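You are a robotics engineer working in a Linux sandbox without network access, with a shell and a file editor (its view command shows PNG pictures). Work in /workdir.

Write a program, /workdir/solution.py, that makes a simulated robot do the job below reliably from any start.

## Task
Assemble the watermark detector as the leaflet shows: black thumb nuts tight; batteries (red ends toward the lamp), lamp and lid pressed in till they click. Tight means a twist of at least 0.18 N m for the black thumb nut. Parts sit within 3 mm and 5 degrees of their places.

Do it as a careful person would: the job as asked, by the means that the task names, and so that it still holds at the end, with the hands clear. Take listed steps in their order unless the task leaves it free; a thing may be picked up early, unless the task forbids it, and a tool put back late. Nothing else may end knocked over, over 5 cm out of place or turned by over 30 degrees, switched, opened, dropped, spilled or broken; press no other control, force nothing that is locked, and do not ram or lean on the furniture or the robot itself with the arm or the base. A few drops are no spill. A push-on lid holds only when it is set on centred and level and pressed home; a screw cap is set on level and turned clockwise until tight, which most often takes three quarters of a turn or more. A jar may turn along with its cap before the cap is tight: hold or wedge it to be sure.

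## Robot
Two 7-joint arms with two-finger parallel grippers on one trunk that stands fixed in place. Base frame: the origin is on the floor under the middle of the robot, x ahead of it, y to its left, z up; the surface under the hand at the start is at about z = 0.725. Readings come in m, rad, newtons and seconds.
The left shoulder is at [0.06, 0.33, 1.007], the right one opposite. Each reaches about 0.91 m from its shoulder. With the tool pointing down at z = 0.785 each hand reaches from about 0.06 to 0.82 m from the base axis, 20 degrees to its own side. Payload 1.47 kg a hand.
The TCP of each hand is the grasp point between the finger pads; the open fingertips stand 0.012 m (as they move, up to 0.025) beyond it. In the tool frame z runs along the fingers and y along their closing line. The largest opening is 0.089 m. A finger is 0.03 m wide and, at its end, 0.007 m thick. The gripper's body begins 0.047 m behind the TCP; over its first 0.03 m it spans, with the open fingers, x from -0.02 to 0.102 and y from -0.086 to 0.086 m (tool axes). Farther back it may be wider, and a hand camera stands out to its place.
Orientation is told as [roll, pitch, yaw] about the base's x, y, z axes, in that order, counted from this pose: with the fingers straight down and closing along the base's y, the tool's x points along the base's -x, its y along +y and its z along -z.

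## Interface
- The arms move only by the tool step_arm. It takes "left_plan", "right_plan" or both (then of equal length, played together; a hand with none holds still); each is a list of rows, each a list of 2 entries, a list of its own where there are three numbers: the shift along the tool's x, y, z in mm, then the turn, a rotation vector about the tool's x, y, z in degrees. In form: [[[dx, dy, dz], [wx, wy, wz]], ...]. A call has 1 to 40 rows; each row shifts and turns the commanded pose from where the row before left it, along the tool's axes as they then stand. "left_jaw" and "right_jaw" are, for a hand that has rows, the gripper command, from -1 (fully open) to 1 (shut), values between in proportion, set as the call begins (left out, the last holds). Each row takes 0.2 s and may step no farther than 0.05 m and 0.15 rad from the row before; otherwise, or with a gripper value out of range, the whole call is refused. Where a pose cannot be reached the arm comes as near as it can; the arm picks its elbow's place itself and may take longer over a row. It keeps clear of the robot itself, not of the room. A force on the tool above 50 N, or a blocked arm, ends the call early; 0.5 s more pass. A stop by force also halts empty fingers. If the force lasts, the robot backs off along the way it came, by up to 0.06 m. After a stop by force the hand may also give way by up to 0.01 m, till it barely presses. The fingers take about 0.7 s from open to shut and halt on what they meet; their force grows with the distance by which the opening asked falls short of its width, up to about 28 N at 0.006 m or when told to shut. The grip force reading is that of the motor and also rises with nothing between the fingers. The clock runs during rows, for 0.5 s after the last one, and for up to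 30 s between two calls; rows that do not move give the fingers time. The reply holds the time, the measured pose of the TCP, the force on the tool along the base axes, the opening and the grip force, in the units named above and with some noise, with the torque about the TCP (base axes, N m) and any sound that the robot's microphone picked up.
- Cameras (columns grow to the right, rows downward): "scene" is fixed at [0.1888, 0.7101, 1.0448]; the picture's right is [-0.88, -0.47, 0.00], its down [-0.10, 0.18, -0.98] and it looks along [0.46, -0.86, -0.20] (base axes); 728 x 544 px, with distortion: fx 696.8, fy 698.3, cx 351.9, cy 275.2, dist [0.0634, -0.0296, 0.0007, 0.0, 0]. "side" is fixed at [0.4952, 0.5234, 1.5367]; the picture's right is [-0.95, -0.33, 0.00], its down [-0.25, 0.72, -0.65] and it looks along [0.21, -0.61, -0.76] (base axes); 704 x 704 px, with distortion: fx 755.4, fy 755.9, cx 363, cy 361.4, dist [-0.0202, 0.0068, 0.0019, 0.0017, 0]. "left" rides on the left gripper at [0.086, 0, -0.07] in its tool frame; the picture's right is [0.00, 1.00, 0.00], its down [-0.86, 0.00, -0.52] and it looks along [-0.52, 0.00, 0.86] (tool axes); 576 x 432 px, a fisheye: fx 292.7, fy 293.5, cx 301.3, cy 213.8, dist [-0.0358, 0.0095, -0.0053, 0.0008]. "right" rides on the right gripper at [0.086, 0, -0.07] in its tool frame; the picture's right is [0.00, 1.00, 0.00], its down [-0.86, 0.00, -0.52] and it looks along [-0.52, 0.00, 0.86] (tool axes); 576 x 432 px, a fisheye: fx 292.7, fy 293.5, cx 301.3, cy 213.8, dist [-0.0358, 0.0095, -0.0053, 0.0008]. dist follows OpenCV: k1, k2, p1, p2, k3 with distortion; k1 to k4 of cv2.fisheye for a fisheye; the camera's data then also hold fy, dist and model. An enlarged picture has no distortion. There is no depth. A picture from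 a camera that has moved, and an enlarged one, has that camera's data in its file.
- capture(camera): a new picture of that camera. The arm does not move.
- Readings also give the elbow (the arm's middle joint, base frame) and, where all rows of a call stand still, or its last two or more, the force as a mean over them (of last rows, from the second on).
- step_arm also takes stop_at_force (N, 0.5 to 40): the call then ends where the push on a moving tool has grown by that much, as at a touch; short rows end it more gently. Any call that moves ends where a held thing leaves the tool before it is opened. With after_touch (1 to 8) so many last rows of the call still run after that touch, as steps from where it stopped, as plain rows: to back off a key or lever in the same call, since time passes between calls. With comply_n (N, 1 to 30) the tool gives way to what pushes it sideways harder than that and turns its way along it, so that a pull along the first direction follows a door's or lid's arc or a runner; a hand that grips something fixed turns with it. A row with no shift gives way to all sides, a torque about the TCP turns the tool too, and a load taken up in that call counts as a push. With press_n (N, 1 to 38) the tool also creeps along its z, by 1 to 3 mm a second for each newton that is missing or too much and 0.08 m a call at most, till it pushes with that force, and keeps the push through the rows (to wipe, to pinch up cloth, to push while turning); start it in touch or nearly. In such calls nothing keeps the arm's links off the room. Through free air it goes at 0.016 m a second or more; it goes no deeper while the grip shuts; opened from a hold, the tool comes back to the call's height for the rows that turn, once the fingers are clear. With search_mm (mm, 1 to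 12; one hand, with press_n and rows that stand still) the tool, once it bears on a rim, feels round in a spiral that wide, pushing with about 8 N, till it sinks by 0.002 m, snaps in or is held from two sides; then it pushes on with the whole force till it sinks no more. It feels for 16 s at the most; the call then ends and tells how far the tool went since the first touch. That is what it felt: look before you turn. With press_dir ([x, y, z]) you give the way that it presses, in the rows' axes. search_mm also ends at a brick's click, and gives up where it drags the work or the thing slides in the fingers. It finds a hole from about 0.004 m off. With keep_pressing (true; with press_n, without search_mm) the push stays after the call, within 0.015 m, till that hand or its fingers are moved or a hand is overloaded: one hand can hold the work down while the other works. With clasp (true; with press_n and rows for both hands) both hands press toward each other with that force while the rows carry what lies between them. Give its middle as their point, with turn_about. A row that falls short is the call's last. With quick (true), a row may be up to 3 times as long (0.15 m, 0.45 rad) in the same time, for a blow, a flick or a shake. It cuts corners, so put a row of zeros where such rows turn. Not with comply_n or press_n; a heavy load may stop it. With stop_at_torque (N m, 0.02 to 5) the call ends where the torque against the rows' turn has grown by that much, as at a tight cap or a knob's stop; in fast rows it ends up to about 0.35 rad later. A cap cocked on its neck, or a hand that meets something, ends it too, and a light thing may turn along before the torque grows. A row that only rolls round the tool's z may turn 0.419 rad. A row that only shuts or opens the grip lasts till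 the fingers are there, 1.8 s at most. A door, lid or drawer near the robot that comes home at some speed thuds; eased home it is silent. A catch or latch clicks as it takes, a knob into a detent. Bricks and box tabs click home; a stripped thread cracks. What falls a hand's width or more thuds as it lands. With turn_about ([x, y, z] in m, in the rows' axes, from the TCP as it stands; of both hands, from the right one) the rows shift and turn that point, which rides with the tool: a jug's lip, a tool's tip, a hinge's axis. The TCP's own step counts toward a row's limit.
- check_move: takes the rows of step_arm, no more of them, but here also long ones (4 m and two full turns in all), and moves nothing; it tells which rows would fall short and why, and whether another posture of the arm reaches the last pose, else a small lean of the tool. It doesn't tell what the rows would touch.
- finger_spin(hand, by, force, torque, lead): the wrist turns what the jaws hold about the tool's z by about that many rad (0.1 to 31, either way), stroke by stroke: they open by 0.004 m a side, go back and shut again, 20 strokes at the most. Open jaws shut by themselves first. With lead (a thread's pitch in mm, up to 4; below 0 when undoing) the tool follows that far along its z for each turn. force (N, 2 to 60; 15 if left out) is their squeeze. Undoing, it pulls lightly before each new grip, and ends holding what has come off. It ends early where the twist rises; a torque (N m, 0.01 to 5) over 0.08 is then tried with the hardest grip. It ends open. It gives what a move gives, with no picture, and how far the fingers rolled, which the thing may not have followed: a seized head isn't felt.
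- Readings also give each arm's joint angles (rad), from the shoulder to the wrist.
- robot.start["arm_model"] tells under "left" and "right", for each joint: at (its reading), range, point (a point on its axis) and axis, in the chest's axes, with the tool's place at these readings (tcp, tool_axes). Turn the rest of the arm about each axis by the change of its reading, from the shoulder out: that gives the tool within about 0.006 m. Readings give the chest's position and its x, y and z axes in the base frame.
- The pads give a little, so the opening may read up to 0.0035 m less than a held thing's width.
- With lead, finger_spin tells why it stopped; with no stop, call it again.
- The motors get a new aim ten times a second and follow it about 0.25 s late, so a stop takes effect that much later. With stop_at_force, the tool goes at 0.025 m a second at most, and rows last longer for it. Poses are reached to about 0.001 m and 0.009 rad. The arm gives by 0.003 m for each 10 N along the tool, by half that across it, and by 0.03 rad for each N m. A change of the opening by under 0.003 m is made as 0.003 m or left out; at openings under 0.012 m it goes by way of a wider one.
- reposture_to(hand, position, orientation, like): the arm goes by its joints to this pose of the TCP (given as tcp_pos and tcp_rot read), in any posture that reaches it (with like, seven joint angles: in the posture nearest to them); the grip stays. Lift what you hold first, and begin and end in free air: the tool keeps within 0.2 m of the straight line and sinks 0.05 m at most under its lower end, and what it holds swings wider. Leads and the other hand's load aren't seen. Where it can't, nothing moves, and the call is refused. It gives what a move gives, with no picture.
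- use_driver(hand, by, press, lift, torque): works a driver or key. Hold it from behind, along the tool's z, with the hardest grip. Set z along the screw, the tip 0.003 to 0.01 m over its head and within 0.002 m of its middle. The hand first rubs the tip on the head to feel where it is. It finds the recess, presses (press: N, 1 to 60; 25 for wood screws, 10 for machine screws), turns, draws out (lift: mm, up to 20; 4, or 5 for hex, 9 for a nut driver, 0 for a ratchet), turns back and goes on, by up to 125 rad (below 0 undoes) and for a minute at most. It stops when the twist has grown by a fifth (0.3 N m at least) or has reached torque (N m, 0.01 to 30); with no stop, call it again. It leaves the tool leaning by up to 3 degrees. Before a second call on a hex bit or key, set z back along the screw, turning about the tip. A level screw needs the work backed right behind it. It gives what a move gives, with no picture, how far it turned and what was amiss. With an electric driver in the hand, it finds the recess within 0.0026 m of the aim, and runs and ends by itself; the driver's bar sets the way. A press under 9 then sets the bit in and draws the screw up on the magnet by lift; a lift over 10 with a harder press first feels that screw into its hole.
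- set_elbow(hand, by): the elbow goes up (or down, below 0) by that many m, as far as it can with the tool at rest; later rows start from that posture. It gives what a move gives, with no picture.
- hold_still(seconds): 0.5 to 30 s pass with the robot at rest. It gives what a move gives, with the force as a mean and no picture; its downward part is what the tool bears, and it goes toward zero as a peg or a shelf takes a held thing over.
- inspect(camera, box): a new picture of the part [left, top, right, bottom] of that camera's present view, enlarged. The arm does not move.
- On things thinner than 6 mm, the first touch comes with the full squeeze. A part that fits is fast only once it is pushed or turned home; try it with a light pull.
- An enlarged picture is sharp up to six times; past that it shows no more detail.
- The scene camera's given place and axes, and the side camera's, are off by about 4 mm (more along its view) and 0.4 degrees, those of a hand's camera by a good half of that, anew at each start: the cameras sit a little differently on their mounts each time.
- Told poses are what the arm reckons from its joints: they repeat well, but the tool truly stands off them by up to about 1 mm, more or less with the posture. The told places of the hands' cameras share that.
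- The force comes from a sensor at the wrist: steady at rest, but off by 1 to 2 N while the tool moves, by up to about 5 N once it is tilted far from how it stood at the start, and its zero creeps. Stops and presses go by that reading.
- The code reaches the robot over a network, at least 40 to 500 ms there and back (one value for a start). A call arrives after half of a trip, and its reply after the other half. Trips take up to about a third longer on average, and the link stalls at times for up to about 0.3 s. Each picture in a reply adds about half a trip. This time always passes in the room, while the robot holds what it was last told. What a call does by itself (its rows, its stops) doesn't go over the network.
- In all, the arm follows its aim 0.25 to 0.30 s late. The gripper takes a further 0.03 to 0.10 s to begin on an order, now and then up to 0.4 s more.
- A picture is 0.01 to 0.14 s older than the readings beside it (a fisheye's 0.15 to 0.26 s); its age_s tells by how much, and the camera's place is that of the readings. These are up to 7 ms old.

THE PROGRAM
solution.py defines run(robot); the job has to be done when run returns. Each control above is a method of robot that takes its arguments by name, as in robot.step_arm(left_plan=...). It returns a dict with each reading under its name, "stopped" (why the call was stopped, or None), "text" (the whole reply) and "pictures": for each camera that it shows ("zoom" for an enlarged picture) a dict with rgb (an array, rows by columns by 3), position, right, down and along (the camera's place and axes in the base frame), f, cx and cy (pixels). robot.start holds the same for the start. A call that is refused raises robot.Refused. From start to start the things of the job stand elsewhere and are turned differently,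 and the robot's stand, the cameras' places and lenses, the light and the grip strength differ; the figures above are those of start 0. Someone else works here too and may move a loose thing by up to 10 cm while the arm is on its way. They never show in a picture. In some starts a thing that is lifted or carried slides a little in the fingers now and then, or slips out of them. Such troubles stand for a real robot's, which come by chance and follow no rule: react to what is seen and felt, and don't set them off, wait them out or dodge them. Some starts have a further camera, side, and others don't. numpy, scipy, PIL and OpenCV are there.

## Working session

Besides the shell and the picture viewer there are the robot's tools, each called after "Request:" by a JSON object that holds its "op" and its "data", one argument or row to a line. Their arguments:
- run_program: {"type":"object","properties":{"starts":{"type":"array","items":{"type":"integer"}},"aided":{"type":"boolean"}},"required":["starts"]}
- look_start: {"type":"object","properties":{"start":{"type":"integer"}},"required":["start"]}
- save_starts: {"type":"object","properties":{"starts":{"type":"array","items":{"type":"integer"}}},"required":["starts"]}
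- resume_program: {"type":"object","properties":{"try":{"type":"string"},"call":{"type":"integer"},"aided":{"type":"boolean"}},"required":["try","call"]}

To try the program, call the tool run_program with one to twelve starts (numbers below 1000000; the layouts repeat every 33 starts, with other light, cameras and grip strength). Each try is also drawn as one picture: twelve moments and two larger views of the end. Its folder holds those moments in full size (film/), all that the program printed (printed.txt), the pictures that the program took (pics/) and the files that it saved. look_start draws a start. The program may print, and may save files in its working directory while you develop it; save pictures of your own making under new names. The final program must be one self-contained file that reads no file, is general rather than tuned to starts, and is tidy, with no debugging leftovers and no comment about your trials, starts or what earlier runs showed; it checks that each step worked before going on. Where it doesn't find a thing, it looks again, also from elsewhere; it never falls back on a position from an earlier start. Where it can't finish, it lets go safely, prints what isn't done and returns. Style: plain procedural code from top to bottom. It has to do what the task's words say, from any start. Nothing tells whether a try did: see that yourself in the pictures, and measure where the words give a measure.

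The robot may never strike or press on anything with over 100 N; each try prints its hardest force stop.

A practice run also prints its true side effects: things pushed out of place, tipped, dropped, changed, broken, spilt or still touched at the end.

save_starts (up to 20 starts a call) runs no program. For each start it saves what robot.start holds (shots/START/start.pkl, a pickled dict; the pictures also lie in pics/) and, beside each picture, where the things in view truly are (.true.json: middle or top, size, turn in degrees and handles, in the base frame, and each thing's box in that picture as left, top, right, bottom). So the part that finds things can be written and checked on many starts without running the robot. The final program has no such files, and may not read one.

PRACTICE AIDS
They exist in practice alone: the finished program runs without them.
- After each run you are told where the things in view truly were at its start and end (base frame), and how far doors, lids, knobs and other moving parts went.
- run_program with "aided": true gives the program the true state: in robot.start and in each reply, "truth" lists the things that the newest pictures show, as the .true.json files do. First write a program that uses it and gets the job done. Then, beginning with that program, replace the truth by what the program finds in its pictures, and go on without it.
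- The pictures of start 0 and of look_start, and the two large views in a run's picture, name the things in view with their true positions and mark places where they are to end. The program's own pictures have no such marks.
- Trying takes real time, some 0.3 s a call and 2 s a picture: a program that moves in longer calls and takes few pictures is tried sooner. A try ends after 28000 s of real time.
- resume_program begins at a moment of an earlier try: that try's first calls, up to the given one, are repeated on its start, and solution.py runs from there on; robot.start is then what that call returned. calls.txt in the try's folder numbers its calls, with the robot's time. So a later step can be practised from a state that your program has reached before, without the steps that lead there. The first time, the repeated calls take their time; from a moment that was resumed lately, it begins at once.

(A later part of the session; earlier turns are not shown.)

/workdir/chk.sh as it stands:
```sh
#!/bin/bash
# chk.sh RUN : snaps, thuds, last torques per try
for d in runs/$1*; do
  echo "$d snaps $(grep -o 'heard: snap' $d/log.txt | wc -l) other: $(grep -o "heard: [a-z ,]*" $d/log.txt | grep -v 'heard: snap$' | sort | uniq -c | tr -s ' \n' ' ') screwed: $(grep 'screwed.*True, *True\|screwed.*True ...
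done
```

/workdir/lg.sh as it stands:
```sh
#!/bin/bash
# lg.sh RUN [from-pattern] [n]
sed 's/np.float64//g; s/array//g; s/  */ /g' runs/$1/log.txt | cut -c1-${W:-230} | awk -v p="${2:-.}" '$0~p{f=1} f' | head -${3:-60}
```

Request:
{"op": "run_program", "data": {
  "starts": [197,198,199,200,201,202,203,204,205,206,207,208]
}}

```text
start 197: the program ran to its end; ended at 926 s after 492 calls; force stops 0; side effects: none; picture: runs/040_start197/film.png
truly, at the start (base frame, m): detector base middle [0.552, 0.05, 0.758], turned -177.0 degrees; stamp plate middle [0.486, -0.15, 0.729], turned -109.0 degrees; clear acrylic block middle [0.595, -0.306, 0.735], turned -79.0 degrees; blue clamp frame middle [0.643, -0.221, 0.74], turned -115.0 degrees; green filter slide middle [0.666, 0.155, 0.756], turned -87.0 degrees; black thumb nut middle [0.409, 0.009, 0.731], turned -11.0 degrees; black thumb nut middle [0.593, -0.13, 0.731], turned -37.0 degrees; orange lamp plug middle [0.568, 0.167, 0.741], turned -84.0 degrees; battery middle [0.641, 0.224, 0.736], turned -59.0 degrees; battery middle [0.686, 0.251, 0.736], turned -59.0 degrees; grey battery lid middle [0.495, 0.22, 0.734], turned 161.0 degrees; battery rest middle [0.662, 0.237, 0.729], turned -59.0 degrees; filter holder middle [0.666, 0.155, 0.735], turned 3.0 degrees; frame rest middle [0.643, -0.221, 0.731], turned -115.0 degrees; orange index tab middle [0.47, -0.455, 0.738], turned -99.0 degrees; purple index tab middle [0.545, -0.455, 0.738], turned -81.0 degrees
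truly, at the end (base frame, m): detector base middle [0.554, 0.05, 0.758], turned -178.0 degrees; stamp plate middle [0.492, 0.049, 0.751], turned 2.0 degrees; clear acrylic block middle [0.492, 0.049, 0.765], turned 2.0 degrees; blue clamp frame middle [0.492, 0.049, 0.778], turned -178.0 degrees; green filter slide middle [0.53, 0.05, 0.768], turned -179.0 degrees; black thumb nut middle [0.492, 0.012, 0.787], turned -173.0 degrees; black thumb nut middle [0.49, 0.086, 0.787], turned -92.0 degrees; orange lamp plug middle [0.554, 0.05, 0.763], turned -178.0 degrees; battery middle [0.616, 0.043, 0.754], turned -178.0 degrees; battery middle [0.615, 0.062, 0.754], turned -178.0 degrees; grey battery lid middle [0.615, 0.052, 0.756], turned -178.0 degrees; orange index tab middle [0.47, -0.455, 0.738], turned -99.0 degrees; green index tab middle [0.47, -0.52, 0.738], turned -88.0 degrees; purple index tab middle [0.545, -0.455, 0.738], turned -81.0 degrees; red index tab middle [0.545, -0.52, 0.738], turned -83.0 degrees; comb rail middle [0.54, -0.593, 0.759], turned 0.0 degrees
[922 p10] The detector is assembled.

start 198: the program ran to its end; ended at 1150 s after 560 calls; force stops 0; side effects: none; picture: runs/040_start198/film.png
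truly, at the start (base frame, m): detector base middle [0.709, -0.027, 0.758], turned 61.0 degrees; stamp plate middle [0.616, -0.217, 0.729], turned -77.0 degrees; clear acrylic block middle [0.681, -0.345, 0.735], turned -122.0 degrees; blue clamp frame middle [0.719, -0.244, 0.74], turned -86.0 degrees; green filter slide middle [0.753, 0.147, 0.756], turned -100.0 degrees; black thumb nut middle [0.537, -0.147, 0.731], turned -176.0 degrees; black thumb nut middle [0.508, 0.021, 0.731], turned -127.0 degrees; orange lamp plug middle [0.591, 0.143, 0.741], turned -43.0 degrees; battery middle [0.72, 0.258, 0.736], turned -118.0 degrees; battery middle [0.767, 0.234, 0.736], turned -118.0 degrees; grey battery lid middle [0.511, 0.117, 0.734], turned 26.0 degrees; frame rest middle [0.719, -0.244, 0.731], turned -86.0 degrees; orange index tab middle [0.57, -0.455, 0.738], turned -99.0 degrees; purple index tab middle [0.645, -0.455, 0.738], turned -81.0 degrees; blue index tab middle [0.72, -0.455, 0.738], turned -98.0 degrees; green index tab middle [0.57, -0.52, 0.738], turned -88.0 degrees
truly, at the end (base frame, m): detector base middle [0.611, -0.004, 0.758], turned 106.0 degrees; stamp plate middle [0.594, 0.056, 0.751], turned -75.0 degrees; clear acrylic block middle [0.594, 0.056, 0.765], turned -74.0 degrees; blue clamp frame middle [0.593, 0.056, 0.778], turned -74.0 degrees; green filter slide middle [0.604, 0.018, 0.768], turned -74.0 degrees; black thumb nut middle [0.558, 0.046, 0.787], turned 25.0 degrees; black thumb nut middle [0.629, 0.066, 0.787], turned -126.0 degrees; orange lamp plug middle [0.611, -0.004, 0.763], turned 106.0 degrees; battery middle [0.636, -0.061, 0.754], turned 105.0 degrees; battery middle [0.619, -0.066, 0.754], turned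 106.0 degrees; grey battery lid middle [0.627, -0.064, 0.756], turned -74.0 degrees; orange index tab middle [0.57, -0.455, 0.738], turned -99.0 degrees; green index tab middle [0.57, -0.52, 0.738], turned -88.0 degrees; purple index tab middle [0.645, -0.455, 0.738], turned -81.0 degrees; red index tab middle [0.645, -0.52, 0.738], turned -83.0 degrees; comb rail middle [0.64, -0.593, 0.759], turned 0.0 degrees
[1146 p10] The detector is assembled.

start 199: the program ran to its end; ended at 996 s after 592 calls; force stops 0; side effects: none; picture: runs/040_start199/film.png
truly, at the start (base frame, m): detector base middle [0.687, -0.065, 0.758], turned -70.0 degrees; stamp plate middle [0.57, -0.269, 0.729], turned -87.0 degrees; clear acrylic block middle [0.581, -0.35, 0.735], turned -120.0 degrees; blue clamp frame middle [0.709, -0.32, 0.74], turned -116.0 degrees; green filter slide middle [0.762, 0.109, 0.756], turned -108.0 degrees; black thumb nut middle [0.912, -0.363, 0.731], turned -142.0 degrees; black thumb nut middle [0.77, -0.217, 0.731], turned -145.0 degrees; orange lamp plug middle [0.665, 0.118, 0.741], turned -77.0 degrees; battery middle [0.657, 0.235, 0.736], turned -96.0 degrees; battery middle [0.709, 0.23, 0.736], turned -96.0 degrees; grey battery lid middle [0.523, 0.052, 0.734], turned -156.0 degrees; green index tab middle [0.57, -0.57, 0.738], turned -88.0 degrees; orange index tab middle [0.57, -0.505, 0.738], turned -99.0 degrees; comb rail middle [0.64, -0.643, 0.759], turned 0.0 degrees; comb rail middle [0.64, -0.687, 0.759], turned 0.0 degrees; small slotted holder middle [0.64, -0.665, 0.736], turned 0.0 degrees
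truly, at the end (base frame, m): detector base middle [0.629, -0.083, 0.758], turned -70.0 degrees; stamp plate middle [0.65, -0.142, 0.751], turned -70.0 degrees; clear acrylic block middle [0.65, -0.142, 0.765], turned -70.0 degrees; blue clamp frame middle [0.651, -0.142, 0.778], turned -70.0 degrees; green filter slide middle [0.637, -0.106, 0.768], turned -70.0 degrees; black thumb nut middle [0.685, -0.129, 0.787], turned 144.0 degrees; black thumb nut middle [0.615, -0.155, 0.787], turned 128.0 degrees; orange lamp plug middle [0.629, -0.083, 0.763], turned -70.0 degrees; battery middle [0.599, -0.029, 0.754], turned -70.0 degrees; battery middle [0.617, -0.022, 0.754], turned -70.0 degrees; grey battery lid middle [0.608, -0.026, 0.758], turned -70.0 degrees; orange index tab middle [0.57, -0.505, 0.738], turned -99.0 degrees; green index tab middle [0.57, -0.57, 0.738], turned -88.0 degrees; purple index tab middle [0.645, -0.505, 0.738], turned -81.0 degrees; red index tab middle [0.645, -0.57, 0.738], turned -83.0 degrees; comb rail middle [0.64, -0.643, 0.759], turned 0.0 degrees
[992 p10] The detector is assembled.

start 200: the program ran to its end; ended at 965 s after 532 calls; force stops 0; side effects: none; picture: runs/040_start200/film.png
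truly, at the start (base frame, m): detector base middle [0.685, 0.091, 0.758], turned -148.0 degrees; stamp plate middle [0.589, -0.06, 0.729], turned -114.0 degrees; clear acrylic block middle [0.505, -0.138, 0.735], turned -106.0 degrees; blue clamp frame middle [0.719, -0.178, 0.74], turned -93.0 degrees; green filter slide middle [0.797, 0.265, 0.756], turned -76.0 degrees; black thumb nut middle [0.582, -0.164, 0.731], turned -97.0 degrees; black thumb nut middle [0.676, -0.045, 0.731], turned 112.0 degrees; orange lamp plug middle [0.647, 0.218, 0.741], turned -85.0 degrees; battery middle [0.757, 0.337, 0.736], turned -93.0 degrees; battery middle [0.809, 0.335, 0.736], turned -93.0 degrees; grey battery lid middle [0.507, -0.003, 0.734], turned -118.0 degrees; orange index tab middle [0.57, -0.355, 0.738], turned -99.0 degrees; frame rest middle [0.719, -0.178, 0.731], turned -93.0 degrees; purple index tab middle [0.645, -0.355, 0.738], turned -82.0 degrees; green index tab middle [0.57, -0.42, 0.738], turned -88.0 degrees; red index tab middle [0.645, -0.42, 0.738], turned -83.0 degrees
truly, at the end (base frame, m): detector base middle [0.647, 0.086, 0.758], turned -134.0 degrees; stamp plate middle [0.604, 0.041, 0.751], turned -134.0 degrees; clear acrylic block middle [0.604, 0.041, 0.765], turned 46.0 degrees; blue clamp frame middle [0.604, 0.041, 0.778], turned 46.0 degrees; green filter slide middle [0.631, 0.068, 0.768], turned -134.0 degrees; black thumb nut middle [0.577, 0.066, 0.787], turned 39.0 degrees; black thumb nut middle [0.63, 0.015, 0.787], turned -116.0 degrees; orange lamp plug middle [0.647, 0.085, 0.763], turned -134.0 degrees; battery middle [0.683, 0.136, 0.754], turned -134.0 degrees; battery middle [0.697, 0.123, 0.754], turned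 -134.0 degrees; grey battery lid middle [0.69, 0.13, 0.756], turned -134.0 degrees; green index tab middle [0.57, -0.42, 0.738], turned -88.0 degrees; orange index tab middle [0.57, -0.355, 0.738], turned -99.0 degrees; comb rail middle [0.64, -0.493, 0.759], turned 0.0 degrees; comb rail middle [0.64, -0.537, 0.759], turned 0.0 degrees; red index tab middle [0.645, -0.42, 0.738], turned -83.0 degrees
[961 p10] The detector is assembled.

start 201: the program ran to its end; ended at 999 s after 470 calls; force stops 0; side effects: none; picture: runs/040_start201/film.png
truly, at the start (base frame, m): detector base middle [0.579, 0.066, 0.758], turned -151.0 degrees; stamp plate middle [0.526, -0.17, 0.729], turned -80.0 degrees; clear acrylic block middle [0.501, -0.288, 0.735], turned -63.0 degrees; blue clamp frame middle [0.634, -0.163, 0.74], turned -80.0 degrees; green filter slide middle [0.667, 0.214, 0.756], turned -92.0 degrees; black thumb nut middle [0.431, -0.022, 0.731], turned 10.0 degrees; black thumb nut middle [0.563, -0.336, 0.731], turned -175.0 degrees; orange lamp plug middle [0.561, 0.246, 0.741], turned -53.0 degrees; battery middle [0.621, 0.322, 0.736], turned -105.0 degrees; battery middle [0.672, 0.309, 0.736], turned -105.0 degrees; grey battery lid middle [0.406, 0.289, 0.734], turned 31.0 degrees; frame rest middle [0.634, -0.163, 0.731], turned -80.0 degrees; orange index tab middle [0.47, -0.405, 0.738], turned -99.0 degrees; purple index tab middle [0.545, -0.405, 0.738], turned -82.0 degrees; battery rest middle [0.646, 0.316, 0.729], turned -105.0 degrees; filter holder middle [0.667, 0.214, 0.735], turned -2.0 degrees
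truly, at the end (base frame, m): detector base middle [0.58, 0.065, 0.758], turned -152.0 degrees; stamp plate middle [0.525, 0.036, 0.751], turned 28.0 degrees; clear acrylic block middle [0.525, 0.036, 0.765], turned -151.0 degrees; blue clamp frame middle [0.524, 0.035, 0.778], turned -152.0 degrees; green filter slide middle [0.559, 0.054, 0.768], turned 28.0 degrees; black thumb nut middle [0.542, 0.003, 0.787], turned -67.0 degrees; black thumb nut middle [0.507, 0.068, 0.787], turned -91.0 degrees; orange lamp plug middle [0.579, 0.065, 0.763], turned -151.0 degrees; battery middle [0.629, 0.103, 0.754], turned -152.0 degrees; battery middle [0.638, 0.086, 0.754], turned -152.0 degrees; grey battery lid middle [0.634, 0.094, 0.758], turned -152.0 degrees; green index tab middle [0.47, -0.47, 0.738], turned -88.0 degrees; orange index tab middle [0.47, -0.405, 0.738], turned -99.0 degrees; comb rail middle [0.54, -0.543, 0.759], turned 0.0 degrees; red index tab middle [0.545, -0.47, 0.738], turned -83.0 degrees; purple index tab middle [0.545, -0.405, 0.738], turned -82.0 degrees
[995 p10] The detector is assembled.

start 202: the program ran to its end; ended at 1031 s after 570 calls; force stops 0; side effects: none; picture: runs/040_start202/film.png
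truly, at the start (base frame, m): detector base middle [0.592, 0.015, 0.758], turned -75.0 degrees; stamp plate middle [0.509, -0.162, 0.729], turned -72.0 degrees; clear acrylic block middle [0.49, -0.242, 0.735], turned -74.0 degrees; blue clamp frame middle [0.65, -0.16, 0.74], turned -101.0 degrees; green filter slide middle [0.664, 0.214, 0.756], turned -87.0 degrees; black thumb nut middle [0.415, -0.009, 0.731], turned 179.0 degrees; black thumb nut middle [0.777, -0.231, 0.731], turned -75.0 degrees; orange lamp plug middle [0.443, 0.068, 0.741], turned -65.0 degrees; battery middle [0.621, 0.298, 0.736], turned -81.0 degrees; battery middle [0.672, 0.306, 0.736], turned -81.0 degrees; grey battery lid middle [0.411, 0.209, 0.734], turned 47.0 degrees; battery rest middle [0.646, 0.302, 0.729], turned -81.0 degrees; filter holder middle [0.664, 0.214, 0.735], turned 3.0 degrees; frame rest middle [0.65, -0.16, 0.731], turned -101.0 degrees; orange index tab middle [0.47, -0.405, 0.738], turned -99.0 degrees; purple index tab middle [0.545, -0.405, 0.738], turned -81.0 degrees
truly, at the end (base frame, m): detector base middle [0.592, 0.014, 0.758], turned -76.0 degrees; stamp plate middle [0.607, -0.046, 0.751], turned -76.0 degrees; clear acrylic block middle [0.607, -0.046, 0.765], turned -76.0 degrees; blue clamp frame middle [0.607, -0.047, 0.778], turned -76.0 degrees; green filter slide middle [0.598, -0.008, 0.768], turned -76.0 degrees; black thumb nut middle [0.571, -0.055, 0.787], turned -170.0 degrees; black thumb nut middle [0.643, -0.037, 0.787], turned -8.0 degrees; orange lamp plug middle [0.592, 0.014, 0.763], turned -76.0 degrees; battery middle [0.568, 0.072, 0.754], turned -76.0 degrees; battery middle [0.587, 0.076, 0.754], turned -76.0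 degrees; grey battery lid middle [0.577, 0.074, 0.756], turned -76.0 degrees; green index tab middle [0.47, -0.47, 0.738], turned -88.0 degrees; orange index tab middle [0.47, -0.405, 0.738], turned -99.0 degrees; comb rail middle [0.54, -0.543, 0.759], turned 0.0 degrees; red index tab middle [0.545, -0.47, 0.738], turned -83.0 degrees; purple index tab middle [0.545, -0.405, 0.738], turned -81.0 degrees
[1026 p10] The detector is assembled.

start 203: the program ran to its end; ended at 991 s after 513 calls; force stops 0; side effects: none; picture: runs/040_start203/film.png
truly, at the start (base frame, m): detector base middle [0.475, 0.005, 0.758], turned -81.0 degrees; stamp plate middle [0.415, -0.196, 0.729], turned -87.0 degrees; clear acrylic block middle [0.542, -0.16, 0.735], turned -69.0 degrees; blue clamp frame middle [0.644, -0.098, 0.74], turned -109.0 degrees; green filter slide middle [0.645, 0.147, 0.756], turned -60.0 degrees; black thumb nut middle [0.678, -0.184, 0.731], turned 109.0 degrees; black thumb nut middle [0.57, -0.27, 0.731], turned 8.0 degrees; orange lamp plug middle [0.397, 0.185, 0.741], turned -95.0 degrees; battery middle [0.543, 0.323, 0.736], turned -86.0 degrees; battery middle [0.595, 0.327, 0.736], turned -86.0 degrees; grey battery lid middle [0.627, 0.022, 0.734], turned -21.0 degrees; filter holder middle [0.645, 0.147, 0.735], turned 30.0 degrees; battery rest middle [0.568, 0.325, 0.729], turned -86.0 degrees; frame rest middle [0.644, -0.098, 0.731], turned -109.0 degrees; orange index tab middle [0.42, -0.405, 0.738], turned -99.0 degrees; purple index tab middle [0.495, -0.405, 0.738], turned -81.0 degrees
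truly, at the end (base frame, m): detector base middle [0.475, 0.006, 0.758], turned -81.0 degrees; stamp plate middle [0.484, -0.056, 0.751], turned -81.0 degrees; clear acrylic block middle [0.484, -0.056, 0.765], turned -81.0 degrees; blue clamp frame middle [0.483, -0.057, 0.778], turned 99.0 degrees; green filter slide middle [0.478, -0.018, 0.768], turned -81.0 degrees; black thumb nut middle [0.521, -0.051, 0.787], turned 68.0 degrees; black thumb nut middle [0.448, -0.062, 0.787], turned 64.0 degrees; orange lamp plug middle [0.475, 0.005, 0.763], turned -81.0 degrees; battery middle [0.475, 0.068, 0.754], turned -82.0 degrees; battery middle [0.456, 0.065, 0.754], turned -81.0 degrees; grey battery lid middle [0.465, 0.066, 0.756], turned -81.0 degrees; green index tab middle [0.42, -0.47, 0.738], turned -88.0 degrees; orange index tab middle [0.42, -0.405, 0.738], turned -99.0 degrees; comb rail middle [0.49, -0.543, 0.759], turned 0.0 degrees; red index tab middle [0.495, -0.47, 0.738], turned -83.0 degrees; purple index tab middle [0.495, -0.405, 0.738], turned -81.0 degrees
[398 p4] Trouble: the black thumb nut lies otherwise than it seemed
[986 p10] The detector is assembled.

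start 204: the program ran to its end; ended at 994 s after 501 calls; force stops 0; side effects: none; picture: runs/040_start204/film.png
truly, at the start (base frame, m): detector base middle [0.497, 0.102, 0.758], turned 69.0 degrees; stamp plate middle [0.545, -0.125, 0.729], turned -81.0 degrees; clear acrylic block middle [0.462, -0.186, 0.735], turned -69.0 degrees; blue clamp frame middle [0.668, -0.177, 0.74], turned -66.0 degrees; green filter slide middle [0.662, 0.039, 0.756], turned -127.0 degrees; black thumb nut middle [0.469, -0.049, 0.731], turned 104.0 degrees; black thumb nut middle [0.765, -0.071, 0.731], turned -176.0 degrees; orange lamp plug middle [0.683, 0.112, 0.741], turned -27.0 degrees; battery middle [0.715, 0.232, 0.736], turned -66.0 degrees; battery middle [0.763, 0.253, 0.736], turned -66.0 degrees; grey battery lid middle [0.527, 0.271, 0.734], turned -128.0 degrees
truly, at the end (base frame, m): detector base middle [0.498, 0.105, 0.758], turned 69.0 degrees; stamp plate middle [0.52, 0.163, 0.751], turned 69.0 degrees; clear acrylic block middle [0.52, 0.163, 0.765], turned 69.0 degrees; blue clamp frame middle [0.52, 0.163, 0.778], turned 69.0 degrees; green filter slide middle [0.506, 0.127, 0.768], turned -111.0 degrees; black thumb nut middle [0.555, 0.15, 0.787], turned -97.0 degrees; black thumb nut middle [0.486, 0.176, 0.787], turned -23.0 degrees; orange lamp plug middle [0.498, 0.105, 0.763], turned 69.0 degrees; battery middle [0.485, 0.044, 0.754], turned 69.0 degrees; battery middle [0.467, 0.051, 0.754], turned 69.0 degrees; grey battery lid middle [0.476, 0.047, 0.756], turned 69.0 degrees; orange index tab middle [0.52, -0.455, 0.738], turned -99.0 degrees; green index tab middle [0.52, -0.52, 0.738], turned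 -88.0 degrees; purple index tab middle [0.595, -0.455, 0.738], turned -82.0 degrees; red index tab middle [0.595, -0.52, 0.738], turned -83.0 degrees; comb rail middle [0.59, -0.593, 0.759], turned 0.0 degrees
[389 p4] Trouble: the black thumb nut is not where it was
[439 p4] Trouble: the left hand was stopped on its way (stopped in row 6 (left hand): the held thing left the tool; the commanded pose is now the measured one)
[989 p10] The detector is assembled.

start 205: the program ran to its end; ended at 899 s after 531 calls; force stops 0; side effects: none; picture: runs/040_start205/film.png
truly, at the start (base frame, m): detector base middle [0.554, 0.089, 0.758], turned -56.0 degrees; stamp plate middle [0.57, -0.08, 0.729], turned -93.0 degrees; clear acrylic block middle [0.574, -0.223, 0.735], turned -92.0 degrees; blue clamp frame middle [0.655, -0.157, 0.74], turned -82.0 degrees; green filter slide middle [0.744, 0.215, 0.756], turned -86.0 degrees; black thumb nut middle [0.69, -0.058, 0.731], turned 40.0 degrees; black thumb nut middle [0.682, -0.264, 0.731], turned -109.0 degrees; orange lamp plug middle [0.645, 0.237, 0.741], turned -78.0 degrees; battery middle [0.709, 0.327, 0.736], turned -88.0 degrees; battery middle [0.76, 0.329, 0.736], turned -88.0 degrees; grey battery lid middle [0.479, 0.312, 0.734], turned 16.0 degrees; frame rest middle [0.655, -0.157, 0.731], turned -82.0 degrees; orange index tab middle [0.52, -0.355, 0.738], turned -99.0 degrees; purple index tab middle [0.595, -0.355, 0.738], turned -82.0 degrees; green index tab middle [0.52, -0.42, 0.738], turned -88.0 degrees; blue index tab middle [0.67, -0.355, 0.738], turned -98.0 degrees
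truly, at the end (base frame, m): detector base middle [0.556, 0.092, 0.758], turned -57.0 degrees; stamp plate middle [0.59, 0.039, 0.751], turned -57.0 degrees; clear acrylic block middle [0.59, 0.04, 0.765], turned -57.0 degrees; blue clamp frame middle [0.591, 0.039, 0.778], turned -57.0 degrees; green filter slide middle [0.569, 0.072, 0.768], turned 123.0 degrees; black thumb nut middle [0.621, 0.06, 0.787], turned 171.0 degrees; black thumb nut middle [0.559, 0.019, 0.787], turned 77.0 degrees; orange lamp plug middle [0.556, 0.091, 0.763], turned -57.0 degrees; battery middle [0.514, 0.138, 0.754], turned -57.0 degrees; battery middle [0.53, 0.148, 0.754], turned -57.0 degrees; grey battery lid middle [0.522, 0.143, 0.756], turned -57.0 degrees; green index tab middle [0.52, -0.42, 0.738], turned -88.0 degrees; orange index tab middle [0.52, -0.355, 0.738], turned -99.0 degrees; comb rail middle [0.59, -0.493, 0.759], turned 0.0 degrees; comb rail middle [0.59, -0.537, 0.759], turned 0.0 degrees; red index tab middle [0.595, -0.42, 0.738], turned -83.0 degrees
[810 p9] Trouble: the left hand was stopped on its way (stopped in row 5 (left hand): the held thing left the tool; the commanded pose is now the measured one)
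[895 p10] The detector is assembled.

start 206: the program ran to its end; ended at 1467 s after 643 calls; force stops 0; side effects: none; picture: runs/040_start206/film.png
truly, at the start (base frame, m): detector base middle [0.671, -0.03, 0.758], turned -3.0 degrees; stamp plate middle [0.649, -0.132, 0.729], turned -71.0 degrees; clear acrylic block middle [0.55, -0.134, 0.735], turned -111.0 degrees; blue clamp frame middle [0.755, -0.203, 0.74], turned -99.0 degrees; green filter slide middle [0.778, 0.071, 0.756], turned -107.0 degrees; black thumb nut middle [0.598, -0.251, 0.731], turned 180.0 degrees; black thumb nut middle [0.622, -0.322, 0.731], turned -121.0 degrees; orange lamp plug middle [0.656, 0.197, 0.741], turned -78.0 degrees; battery middle [0.681, 0.32, 0.736], turned -88.0 degrees; battery middle [0.733, 0.322, 0.736], turned -88.0 degrees; grey battery lid middle [0.598, 0.116, 0.734], turned -63.0 degrees; orange index tab middle [0.62, -0.405, 0.738], turned -99.0 degrees
truly, at the end (base frame, m): detector base middle [0.613, -0.03, 0.758], turned -3.0 degrees; stamp plate middle [0.676, -0.033, 0.751], turned 177.0 degrees; clear acrylic block middle [0.676, -0.033, 0.765], turned 177.0 degrees; blue clamp frame middle [0.675, -0.033, 0.778], turned -3.0 degrees; green filter slide middle [0.637, -0.031, 0.768], turned 176.0 degrees; black thumb nut middle [0.678, 0.003, 0.787], turned 143.0 degrees; black thumb nut middle [0.674, -0.071, 0.787], turned -120.0 degrees; orange lamp plug middle [0.613, -0.03, 0.763], turned -3.0 degrees; battery middle [0.551, -0.036, 0.754], turned -3.0 degrees; grey battery lid middle [0.552, -0.027, 0.756], turned -3.0 degrees; green index tab middle [0.62, -0.47, 0.738], turned -88.0 degrees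; orange index tab middle [0.62, -0.405, 0.738], turned -99.0 degrees; comb rail middle [0.69, -0.543, 0.759], turned 0.0 degrees; red index tab middle [0.695, -0.47, 0.738], turned -83.0 degrees; purple index tab middle [0.695, -0.405, 0.738], turned -81.0 degrees; comb rail middle [0.69, -0.587, 0.759], turned 0.0 degrees
[169 p1] Trouble: the fingers did not close on the clear acrylic block
[183 p1] Trouble: the clear acrylic block is not where it was
[794 p5] Trouble: the left hand was stopped on its way (stopped in row 5 (left hand): the held thing left the tool; the commanded pose is now the measured one)
[1032 p5] Trouble: the fingers did not close on the green filter slide
[1047 p5] Trouble: the green filter slide lies otherwise than it seemed
[1053 p5] Trouble: the green filter slide can't be gripped as it seems to lie
[1106 p5] Trouble: the fingers did not close on the green filter slide
[1125 p5] Trouble: the green filter slide lies otherwise than it seemed
[1463 p10] The detector is assembled.

start 207: the program ran to its end; ended at 1060 s after 554 calls; force stops 0; side effects: none; picture: runs/040_start207/film.png
truly, at the start (base frame, m): detector base middle [0.699, -0.095, 0.758], turned 90.0 degrees; stamp plate middle [0.564, -0.258, 0.729], turned -69.0 degrees; clear acrylic block middle [0.491, -0.286, 0.735], turned -96.0 degrees; blue clamp frame middle [0.716, -0.283, 0.74], turned -98.0 degrees; green filter slide middle [0.744, 0.122, 0.756], turned -76.0 degrees; black thumb nut middle [0.52, -0.186, 0.731], turned -121.0 degrees; black thumb nut middle [0.576, -0.4, 0.731], turned -160.0 degrees; orange lamp plug middle [0.67, 0.091, 0.741], turned -81.0 degrees; battery middle [0.835, 0.165, 0.736], turned -58.0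 degrees; battery middle [0.879, 0.192, 0.736], turned -58.0 degrees; grey battery lid middle [0.592, 0.193, 0.734], turned -5.0 degrees; filter holder middle [0.744, 0.122, 0.735], turned 14.0 degrees; frame rest middle [0.716, -0.283, 0.731], turned -98.0 degrees; battery rest middle [0.856, 0.178, 0.729], turned -58.0 degrees; orange index tab middle [0.57, -0.505, 0.738], turned -99.0 degrees; purple index tab middle [0.645, -0.505, 0.738], turned -81.0 degrees
truly, at the end (base frame, m): detector base middle [0.602, -0.053, 0.758], turned 105.0 degrees; stamp plate middle [0.586, 0.007, 0.751], turned -75.0 degrees; clear acrylic block middle [0.586, 0.007, 0.765], turned -74.0 degrees; blue clamp frame middle [0.585, 0.007, 0.778], turned -74.0 degrees; green filter slide middle [0.596, -0.031, 0.768], turned -75.0 degrees; black thumb nut middle [0.55, -0.003, 0.787], turned -89.0 degrees; black thumb nut middle [0.621, 0.017, 0.787], turned 0.0 degrees; orange lamp plug middle [0.602, -0.053, 0.763], turned 105.0 degrees; battery middle [0.628, -0.11, 0.754], turned 105.0 degrees; battery middle [0.609, -0.115, 0.754], turned 105.0 degrees; grey battery lid middle [0.619, -0.113, 0.758], turned -74.0 degrees; orange index tab middle [0.57, -0.505, 0.738], turned -99.0 degrees; green index tab middle [0.57, -0.57, 0.738], turned -88.0 degrees; purple index tab middle [0.645, -0.505, 0.738], turned -81.0 degrees; red index tab middle [0.645, -0.57, 0.738], turned -83.0 degrees; comb rail middle [0.64, -0.643, 0.759], turned 0.0 degrees
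[1056 p10] The detector is assembled.

start 208: the program ran to its end; ended at 1083 s after 635 calls; force stops 0; side effects: none; picture: runs/040_start208/film.png
truly, at the start (base frame, m): detector base middle [0.546, 0.094, 0.758], turned 104.0 degrees; stamp plate middle [0.499, -0.108, 0.729], turned -66.0 degrees; clear acrylic block middle [0.602, -0.236, 0.735], turned -134.0 degrees; blue clamp frame middle [0.67, -0.101, 0.74], turned -91.0 degrees; green filter slide middle [0.76, 0.24, 0.756], turned -85.0 degrees; black thumb nut middle [0.704, -0.19, 0.731], turned 55.0 degrees; black thumb nut middle [0.703, 0.02, 0.731], turned -74.0 degrees; orange lamp plug middle [0.693, 0.175, 0.741], turned -92.0 degrees; battery middle [0.647, 0.341, 0.736], turned -102.0 degrees; battery middle [0.697, 0.329, 0.736], turned -102.0 degrees; grey battery lid middle [0.536, 0.318, 0.734], turned -27.0 degrees; battery rest middle [0.671, 0.335, 0.729], turned -102.0 degrees; frame rest middle [0.67, -0.101, 0.731], turned -91.0 degrees; filter holder middle [0.76, 0.24, 0.735], turned 5.0 degrees; orange index tab middle [0.52, -0.355, 0.738], turned -99.0 degrees; purple index tab middle [0.595, -0.355, 0.738], turned -81.0 degrees
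truly, at the end (base frame, m): detector base middle [0.546, 0.094, 0.758], turned 105.0 degrees; stamp plate middle [0.53, 0.154, 0.751], turned 105.0 degrees; clear acrylic block middle [0.53, 0.154, 0.765], turned -75.0 degrees; blue clamp frame middle [0.53, 0.154, 0.778], turned -75.0 degrees; green filter slide middle [0.54, 0.116, 0.768], turned -75.0 degrees; black thumb nut middle [0.566, 0.164, 0.787], turned -15.0 degrees; black thumb nut middle [0.494, 0.145, 0.787], turned 36.0 degrees; orange lamp plug middle [0.546, 0.094, 0.763], turned 104.0 degrees; battery middle [0.57, 0.037, 0.754], turned 105.0 degrees; battery middle [0.552, 0.032, 0.754], turned 104.0 degrees; grey battery lid middle [0.561, 0.034, 0.756], turned 105.0 degrees; green index tab middle [0.52, -0.42, 0.738], turned -88.0 degrees; orange index tab middle [0.52, -0.355, 0.738], turned -99.0 degrees; comb rail middle [0.59, -0.493, 0.759], turned 0.0 degrees; comb rail middle [0.59, -0.537, 0.759], turned 0.0 degrees; red index tab middle [0.595, -0.42, 0.738], turned -83.0 degrees
[1079 p10] The detector is assembled.
```

```bash
cd /workdir && ./chk.sh 040; W=170 ./lg.sh 040_start206 "held thing" 90 | head -120
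```

```text
runs/040_start197 snaps 4 other:  screwed: 4.19/True 6.78/True 0.02/True  lowers 15 real 999.
runs/040_start198 snaps 4 other:  screwed: 3.81/True 4.32/True 0.03/True  lowers 23 real 1248
runs/040_start199 snaps 4 other:  screwed: 5.78/True 5.92/True 0.05/True  lowers 26 real 1141
runs/040_start200 snaps 4 other:  screwed: 4.62/True 5.67/True 0.12/True  lowers 17 real 1070
runs/040_start201 snaps 4 other:  screwed: 4.45/True 3.47/True 0.19/True  lowers 14 real 1061
runs/040_start202 snaps 4 other:  screwed: 7.66/True 6.37/True 0.01/True  lowers 25 real 1182
runs/040_start203 snaps 4 other:  screwed: 3.90/True 3.39/True 0.07/True  lowers 18 real 1063
runs/040_start204 snaps 4 other:  screwed: 7.93/True 7.40/True 0.22/True  lowers 15 real 1088
runs/040_start205 snaps 4 other:  screwed: 7.70/True 3.64/True 0.35/True  lowers 20 real 1009
runs/040_start206 snaps 4 other:  screwed: 5.42/True 7.18/True 0.23/True  lowers 16 real 1511
runs/040_start207 snaps 4 other:  screwed: 7.55/True 7.63/True 0.20/True  lowers 19 real 1196
runs/040_start208 snaps 4 other:  screwed: 5.67/True 8.10/True 0.14/True  lowers 31 real 1182
[794 #402] play left 17 {} tcp [753.4 67.9 875.4] F [-0.4, -0.1, 0.1] T [0.01, -0.04, -0.01] gap 0.0 gf 19.9 j7 -0.18 ['stopped in row 5 (left hand): the held thing left 
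[794 #402] PRINT Trouble: the left hand was stopped on its way (stopped in row 5 (left hand): the held thing left the tool; the commanded pose is now the measured one)
[799 #405] STEP 5 green filter slide
[802 #407] wide v066_wide
[802 #407] calibrated left ['right', 'left'] [ 2.36 1.01 0.65 -0.08 -0.07 -0.07]
[812 #411] fathom ['v067_fathom', 'v068_fathom'] green filter slide [ 500.9 -157. ] score 0.0006 (([ 485.16, -135.64, 779.96]), 'up', ([0.48, 0.22, 0.85]), 'heading', 89)
[812 #411] calibrated left ['right', 'left'] [ 2.36 1.01 0.65 -0.08 -0.07 -0.07]
[838 #415] fathom ['v069_fathom', 'v070_fathom'] green filter slide [650.9 198. ] score 0.0026 (([639.77, 200.59, 745.29]), 'up', ([ 0.09, -0.07, -0.99]), 'heading', -165
[838 #415] calibrated left ['right', 'left'] [ 2.36 1.01 0.65 -0.08 -0.07 -0.07]
[865 #419] fathom ['v071_fathom', 'v072_fathom'] green filter slide [636.79 -31.61] score 0.0171 (([646.04, 14.73, 804.93]), 'up', ([-0.12, 0.99, -0.01]), 'heading', -93)
[884 #421] wide v073_wide
[884 #421] calibrated left ['right', 'left'] [ 2.36 1.01 0.65 -0.08 -0.07 -0.07]
[893 #425] fathom ['v074_fathom', 'v075_fathom'] green filter slide [753.4 95.5] score 0.4084 (([761.67, 75.7 , 749.25]), 'up', ([-0.07, -0.03, -1. ]), 'heading', -107)
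[893 #425] calibrated left ['right', 'left'] [ 2.36 1.01 0.65 -0.08 -0.07 -0.07]
[918 #429] fathom ['v076_fathom', 'v077_fathom'] green filter slide [ 473.4 -104.5] score 0.0 (([467.78, -81.12, 727. ]), 'up', ([-1., -0., -0.]), 'heading', 4)
[918 #429] calibrated left ['right', 'left'] [ 2.36 1.01 0.65 -0.08 -0.07 -0.07]
[945 #433] fathom ['v078_fathom', 'v079_fathom'] green filter slide [636.79 -31.61] score 0.0137 (([592.51, -77.94, 767.27]), 'up', ([-0.21, 0. , 0.98]), 'heading', 87)
[966 #435] wide v080_wide
[966 #435] calibrated left ['right', 'left'] [ 2.36 1.01 0.65 -0.08 -0.07 -0.07]
[976 #439] fathom ['v081_fathom', 'v082_fathom'] green filter slide [657.5 202.5] score 0.0025 (([674.92, 223.89, 741.91]), 'up', ([-0.39, 0.39, -0.84]), 'heading', 12)
[976 #439] calibrated left ['right', 'left'] [ 2.36 1.01 0.65 -0.08 -0.07 -0.07]
[1000 #443] fathom ['v083_fathom', 'v084_fathom'] green filter slide [760. 80.] score 0.5965 (([761.31, 74.34, 756.03]), 'up', ([-0.09, 0.01, 1. ]), 'heading', -108)
[1000 #443] FOUND green filter slide [761.31 74.34 756.03] -108
[1000 #443] way ('right', (3.39), 'w', 48, 'grip', ([ 9.19, 0. , 35.34, -0. , -150.01, 0. ]), 'part', ([761.31, 74.34, 756.03]), 'goal', None)
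[1000 #443] calibrated right ['right', 'left'] [-0.49 -0.14 -0.78 0.11 0.16 0.1 ]
[1023 #446] sight v085_sight green filter slide [0.73 1. 0.56 0.81 0.55 0.56 1. ] at [759.72 70.46 756. ] 72 base None
[1025 #447] play right 2 {} tcp [756.3 64.3 826.2] F [-0.7, 0.8, -0.9] T [-0.02, -0.11, -0.05] gap 0.0591 gf 0.1 j7 -0.91 ['right hand out of reach, approached as far as 
[1026 #448] play right 7 {'stop_at_force': 6} tcp [755.4 63.6 821.8] F [-0.3, 0.8, -0.5] T [-0.04, -0.05, -0.03] gap 0.0591 gf 0.0 j7 -0.90 ['right hand out of reach, app
[1028 #449] play right 6 {'stop_at_force': 12} tcp [755.8 63.7 817.7] F [0.0, 0.6, -0.6] T [0.0, 0.0, 0.0] gap 0.0591 gf 0.1 j7 -0.90 ['right hand out of reach, approache
[1029 #450] play right 6 {'stop_at_force': 12} tcp [754.5 63. 813.1] F [-0.3, 0.8, -0.7] T [-0.04, -0.06, -0.03] gap 0.0591 gf 0.1 j7 -0.90 ['right hand out of reach, app
[1030 #451] play right 5 {'stop_at_force': 12} tcp [753.2 62.9 808.7] F [-0.3, 0.6, -0.6] T [-0.01, -0.06, -0.02] gap 0.0591 gf 0.0 j7 -0.90 ['right hand out of reach, ap
[1032 #452] PRINT Trouble: the fingers did not close on the green filter slide
[1037 #455] play right 6 {} tcp [751.5 61. 862.8] F [0.0, 0.8, -0.4] T [-0.05, -0.01, 0.0] gap 0.0081 gf 0.0 j7 -0.87 ['right hand out of reach, approached as far as the 
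[1037 #455] STEP 5 green filter slide
[1037 #455] way ('left', (3.84), 'w', 4, 'grip', ([ 0. , -8.95, 35.6 , -119.28, -119.28, -15.7 ]), 'part', ([759.72, 70.47, 756.03]), 'goal', None)
[1037 #455] calibrated left ['right', 'left'] [ 2.36 1.01 0.65 -0.08 -0.07 -0.07]
[1047 #458] sight FAILED v086_sight green filter slide [0.56 0.5 0.5 0.35 0.5 0.35 0.79 0.78 0.83 0.84 0.85] at [758.47 72.11 755.94] -108 base None
[1047 #458] PRINT Trouble: the green filter slide lies otherwise than it seemed
[1053 #461] STEP 5 green filter slide
[1053 #461] way ('right', (16.33), 'w', 42, 'grip', ([ 19.58, -35.83, 0. , 52.39, -90.74, -90.74]), 'part', ([758.47, 72.11, 755.94]), 'goal', (([ 555., -205.]), 120))
[1053 #461] calibrated right ['right', 'left'] [-0.49 -0.14 -0.78 0.11 0.16 0.1 ]
[1053 #461] PRINT Trouble: the green filter slide can't be gripped as it seems to lie
[1059 #464] STEP 5 green filter slide
[1062 #466] wide v087_wide
[1062 #466] calibrated left ['right', 'left'] [ 2.36 1.01 0.65 -0.08 -0.07 -0.07]
[1071 #470] fathom ['v088_fathom', 'v089_fathom'] green filter slide [748.47 89.61] score 0.6499 (([761.21, 74.92, 756.52]), 'up', ([-0.13, 0. , 0.99]), 'heading', -108)
[1071 #470] FOUND green filter slide [761.21 74.92 756.52] -108
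[1071 #470] way ('right', (3.4), 'w', 48, 'grip', ([ 9.34, 0. , 35.34, 0. , -150.01, 0. ]), 'part', ([761.21, 74.92, 756.52]), 'goal', None)
[1071 #470] calibrated right ['right', 'left'] [-0.49 -0.14 -0.78 0.11 0.16 0.1 ]
[1096 #473] sight v090_sight green filter slide [0.55 0.63 0.52 0.53 0.43 0.4 0.63] at [759.81 70.15 756.53] 73 base None
[1099 #474] play right 3 {} tcp [757.5 62.9 828.8] F [-0.2, 0.7, -0.4] T [-0.02, -0.04, -0.01] gap 0.0588 gf 0.0 j7 -0.93 ['right hand out of reach, approached as far as 
[1100 #475] play right 8 {'stop_at_force': 6} tcp [756.4 62.5 824.2] F [-0.1, 0.8, -0.3] T [-0.06, -0.02, -0.02] gap 0.0588 gf 0.1 j7 -0.93 ['right hand out of reach, app
[1101 #476] play right 7 {'stop_at_force': 12} tcp [755.6 62.8 820.6] F [-0.1, 0.5, -0.5] T [0.0, -0.02, -0.01] gap 0.0588 gf 0.1 j7 -0.92 ['right hand out of reach, appr
[1103 #477] play right 6 {'stop_at_force': 12} tcp [754.3 62.6 815.7] F [-0.4, 0.5, -0.5] T [-0.01, -0.06, -0.02] gap 0.0588 gf 0.1 j7 -0.91 ['right hand out of reach, ap
[1104 #478] play right 5 {'stop_at_force': 12} tcp [752.9 63.1 806.3] F [-0.3, 0.2, 0.1] T [-0.01, -0.01, 0.0] gap 0.0588 gf 0.0 j7 -0.90 ['right hand out of reach, appro
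[1106 #479] PRINT Trouble: the fingers did not close on the green filter slide
[1111 #482] play right 6 {} tcp [750.3 62.7 862.9] F [-0.2, 0.4, -0.5] T [0.0, -0.02, -0.01] gap 0.0081 gf 0.1 j7 -0.87 ['right hand out of reach, approached as far as th
[1111 #482] STEP 5 green filter slide
[1111 #482] way ('left', (3.88), 'w', 4, 'grip', ([ 0. , -2.95, 35.6 , -119.28, -119.28, -15.7 ]), 'part', ([759.81, 70.15, 756.52]), 'goal', None)
[1111 #482] calibrated left ['right', 'left'] [ 2.36 1.01 0.65 -0.08 -0.07 -0.07]
[1125 #485] sight FAILED v091_sight green filter slide [0.31 0.43 0.43 0.34 0.43 0.3 0.54 0.77 0.71 0.8 0.84] at [758.83 71.73 756.42] -108 base None
[1125 #485] PRINT Trouble: the green filter slide lies otherwise than it seemed
[1131 #488] STEP 5 green filter slide
[1131 #488] way ('right', (16.05), 'w', 42, 'grip', ([ 19.58, -35.83, 0. , 52.39, -90.74, -90.74]), 'part', ([758.83, 71.73, 756.42]), 'goal', (([ 555., -205.]), 120))
[1131 #488] SHOVE green filter slide [758.83 71.73 756.42] ('left', (16.07), ([759.61, 48.04, 786.85]), ([ 35.34, 106.28, 0. ]))
[1131 #488] calibrated left ['right', 'left'] [ 2.36 1.01 0.65 -0.08 -0.07 -0.07]
[1143 #490] lowered False (0.05, 4, 0.003) tcp [759.3 48.8 787.9] F [-0.6, -0.5, 0.5] T [0.08, -0.05, 0.03] gap 0.0 gf 22.5 j7 -0.09 
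[1155 #495] wide v092_wide
[1180 #503] calibrated left ['left'] [ 2.39 1.06 0.57 -0.1 -0.08 -0.07]
[1190 #507] fathom ['v093_fathom', 'v094_fathom'] green filter slide [806.5 159.87] score 0.6265 (([794.46, 167.16, 756. ]), 'up', ([0., 0., 1.]), 'heading', 51)
[1190 #507] FOUND green filter slide [794.46 167.16 756. ] 51
[1190 #507] way ('left', (2.91), 'w', 48, 'grip', ([ -3.34, 0. , 35.34, -0. , 150.01, -0. ]), 'part', ([794.46, 167.16, 756. ]), 'goal', None)
[1190 #507] calibrated left ['left'] [ 2.39 1.06 0.57 -0.1 -0.08 -0.07]
[1208 #509] sight v095_sight green filter slide [0.97 0.97 0.59 0.97 0.34 0.37] at [793.75 166.65 755.94] -129 base None
[1216 #513] closed tcp [791.8 163.8 791.7] F [-1.1, -0.3, 0.6] T [0.0, -0.12, -0.05] gap 0.0479 gf 28.0 j7 1.61
[1223 #516] measure v096_measure green filter slide [0.98 0.98 0.97 0.75 0.36] at [637.03 -30.34 815.13] -4 base 0.94 held [ 0.02 0.35 0.18 0.11 -0.44 -0.07] base [613.07
[1225 #518] measure v097_measure green filter slide [0.98 0.98 0.98 0.98 0.22] at [636.39 -29.87 795.21] -4 base 0.95 held [-0.17 0.25 0.02 0.09 -0.1 -0.03] base [612.74 
[1228 #520] measure v098_measure green filter slide [0.96 0.94 0.94 0.94 0.35] at [636.26 -29.41 788.07] -4 base 0.93 held [ 0.34 0.49 0.05 0.06 -0.71 -0.01] base [613.14
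[1233 #523] play left 11 {'stop_at_force': 5} tcp [633.4 -31.4 817.8] F [-0.8, -0.7, 0.8] T [0.08, -0.03, 0.05] gap 0.0479 gf 27.8 j7 1.94 ['stopped in row 5 (left hand):
[1233 #523] lowered True (0.021,) tcp [633.4 -31.4 817.8] F [-0.8, -0.7, 0.8] T [0.08, -0.03, 0.05] gap 0.0479 gf 27.8 j7 1.94 [-0.16 -0.37 14.52 -0.06 0.13 -0.18]
[1236 #526] measure v099_measure green filter slide [0.96 0.96 0.96 0.96 0.4 ] at [636.73 -31.67 787.51] -4 base 0.94 held [ 0.51 -0.1 0.14 0.12 -0.6 -0.02] base [612.8 -
[1246 #532] play left 11 {'stop_at_force': 5} tcp [633.4 -30.6 804.1] F [-1.5, -0.5, 0.6] T [0.05, -0.09, 0.05] gap 0.0479 gf 27.9 j7 1.91 ['stopped in row 11 (left hand)
[1246 #532] lowered True (0.021,) tcp [633.4 -30.6 804.1] F [-1.5, -0.5, 0.6] T [0.05, -0.09, 0.05] gap 0.0479 gf 27.9 j7 1.91 [ 0.01 0.12 0.57 -0.21 0.13 -0.24]
[1253 #536] seat_height 1.0449 v100_seat green filter slide [0.87 0.86 0.63 0.87 0.2 0.21] at [636.75 -31.25 768.8 ] 176 base 0.98
[1253 #536] STEP 6 orange lamp plug
[1253 #536] CHECKPOINT 6 call 536
[1253 #536] way ('left', (0.05), 'w', 30, 'grip', ([ -0. , -0. , 27.67, 180.01, 0. , 0. ]), 'part', ([658.77, 199.14, 741. ]), 'goal', None)
[1253 #536] calibrated left ['left'] [ 2.39 1.06 0.57 -0.1 -0.08 -0.07]
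[1259 #538] sight v101_sight orange lamp plug [0.86 0.64 0.86] at [656.17 198.6 741. ] -78 base None
[1266 #542] closed tcp [656.3 198.6 769.1] F [-1.3, 0.1, 0.7] T [-0.02, -0.2, 0.01] gap 0.03 gf 28.0 j7 1.09
```

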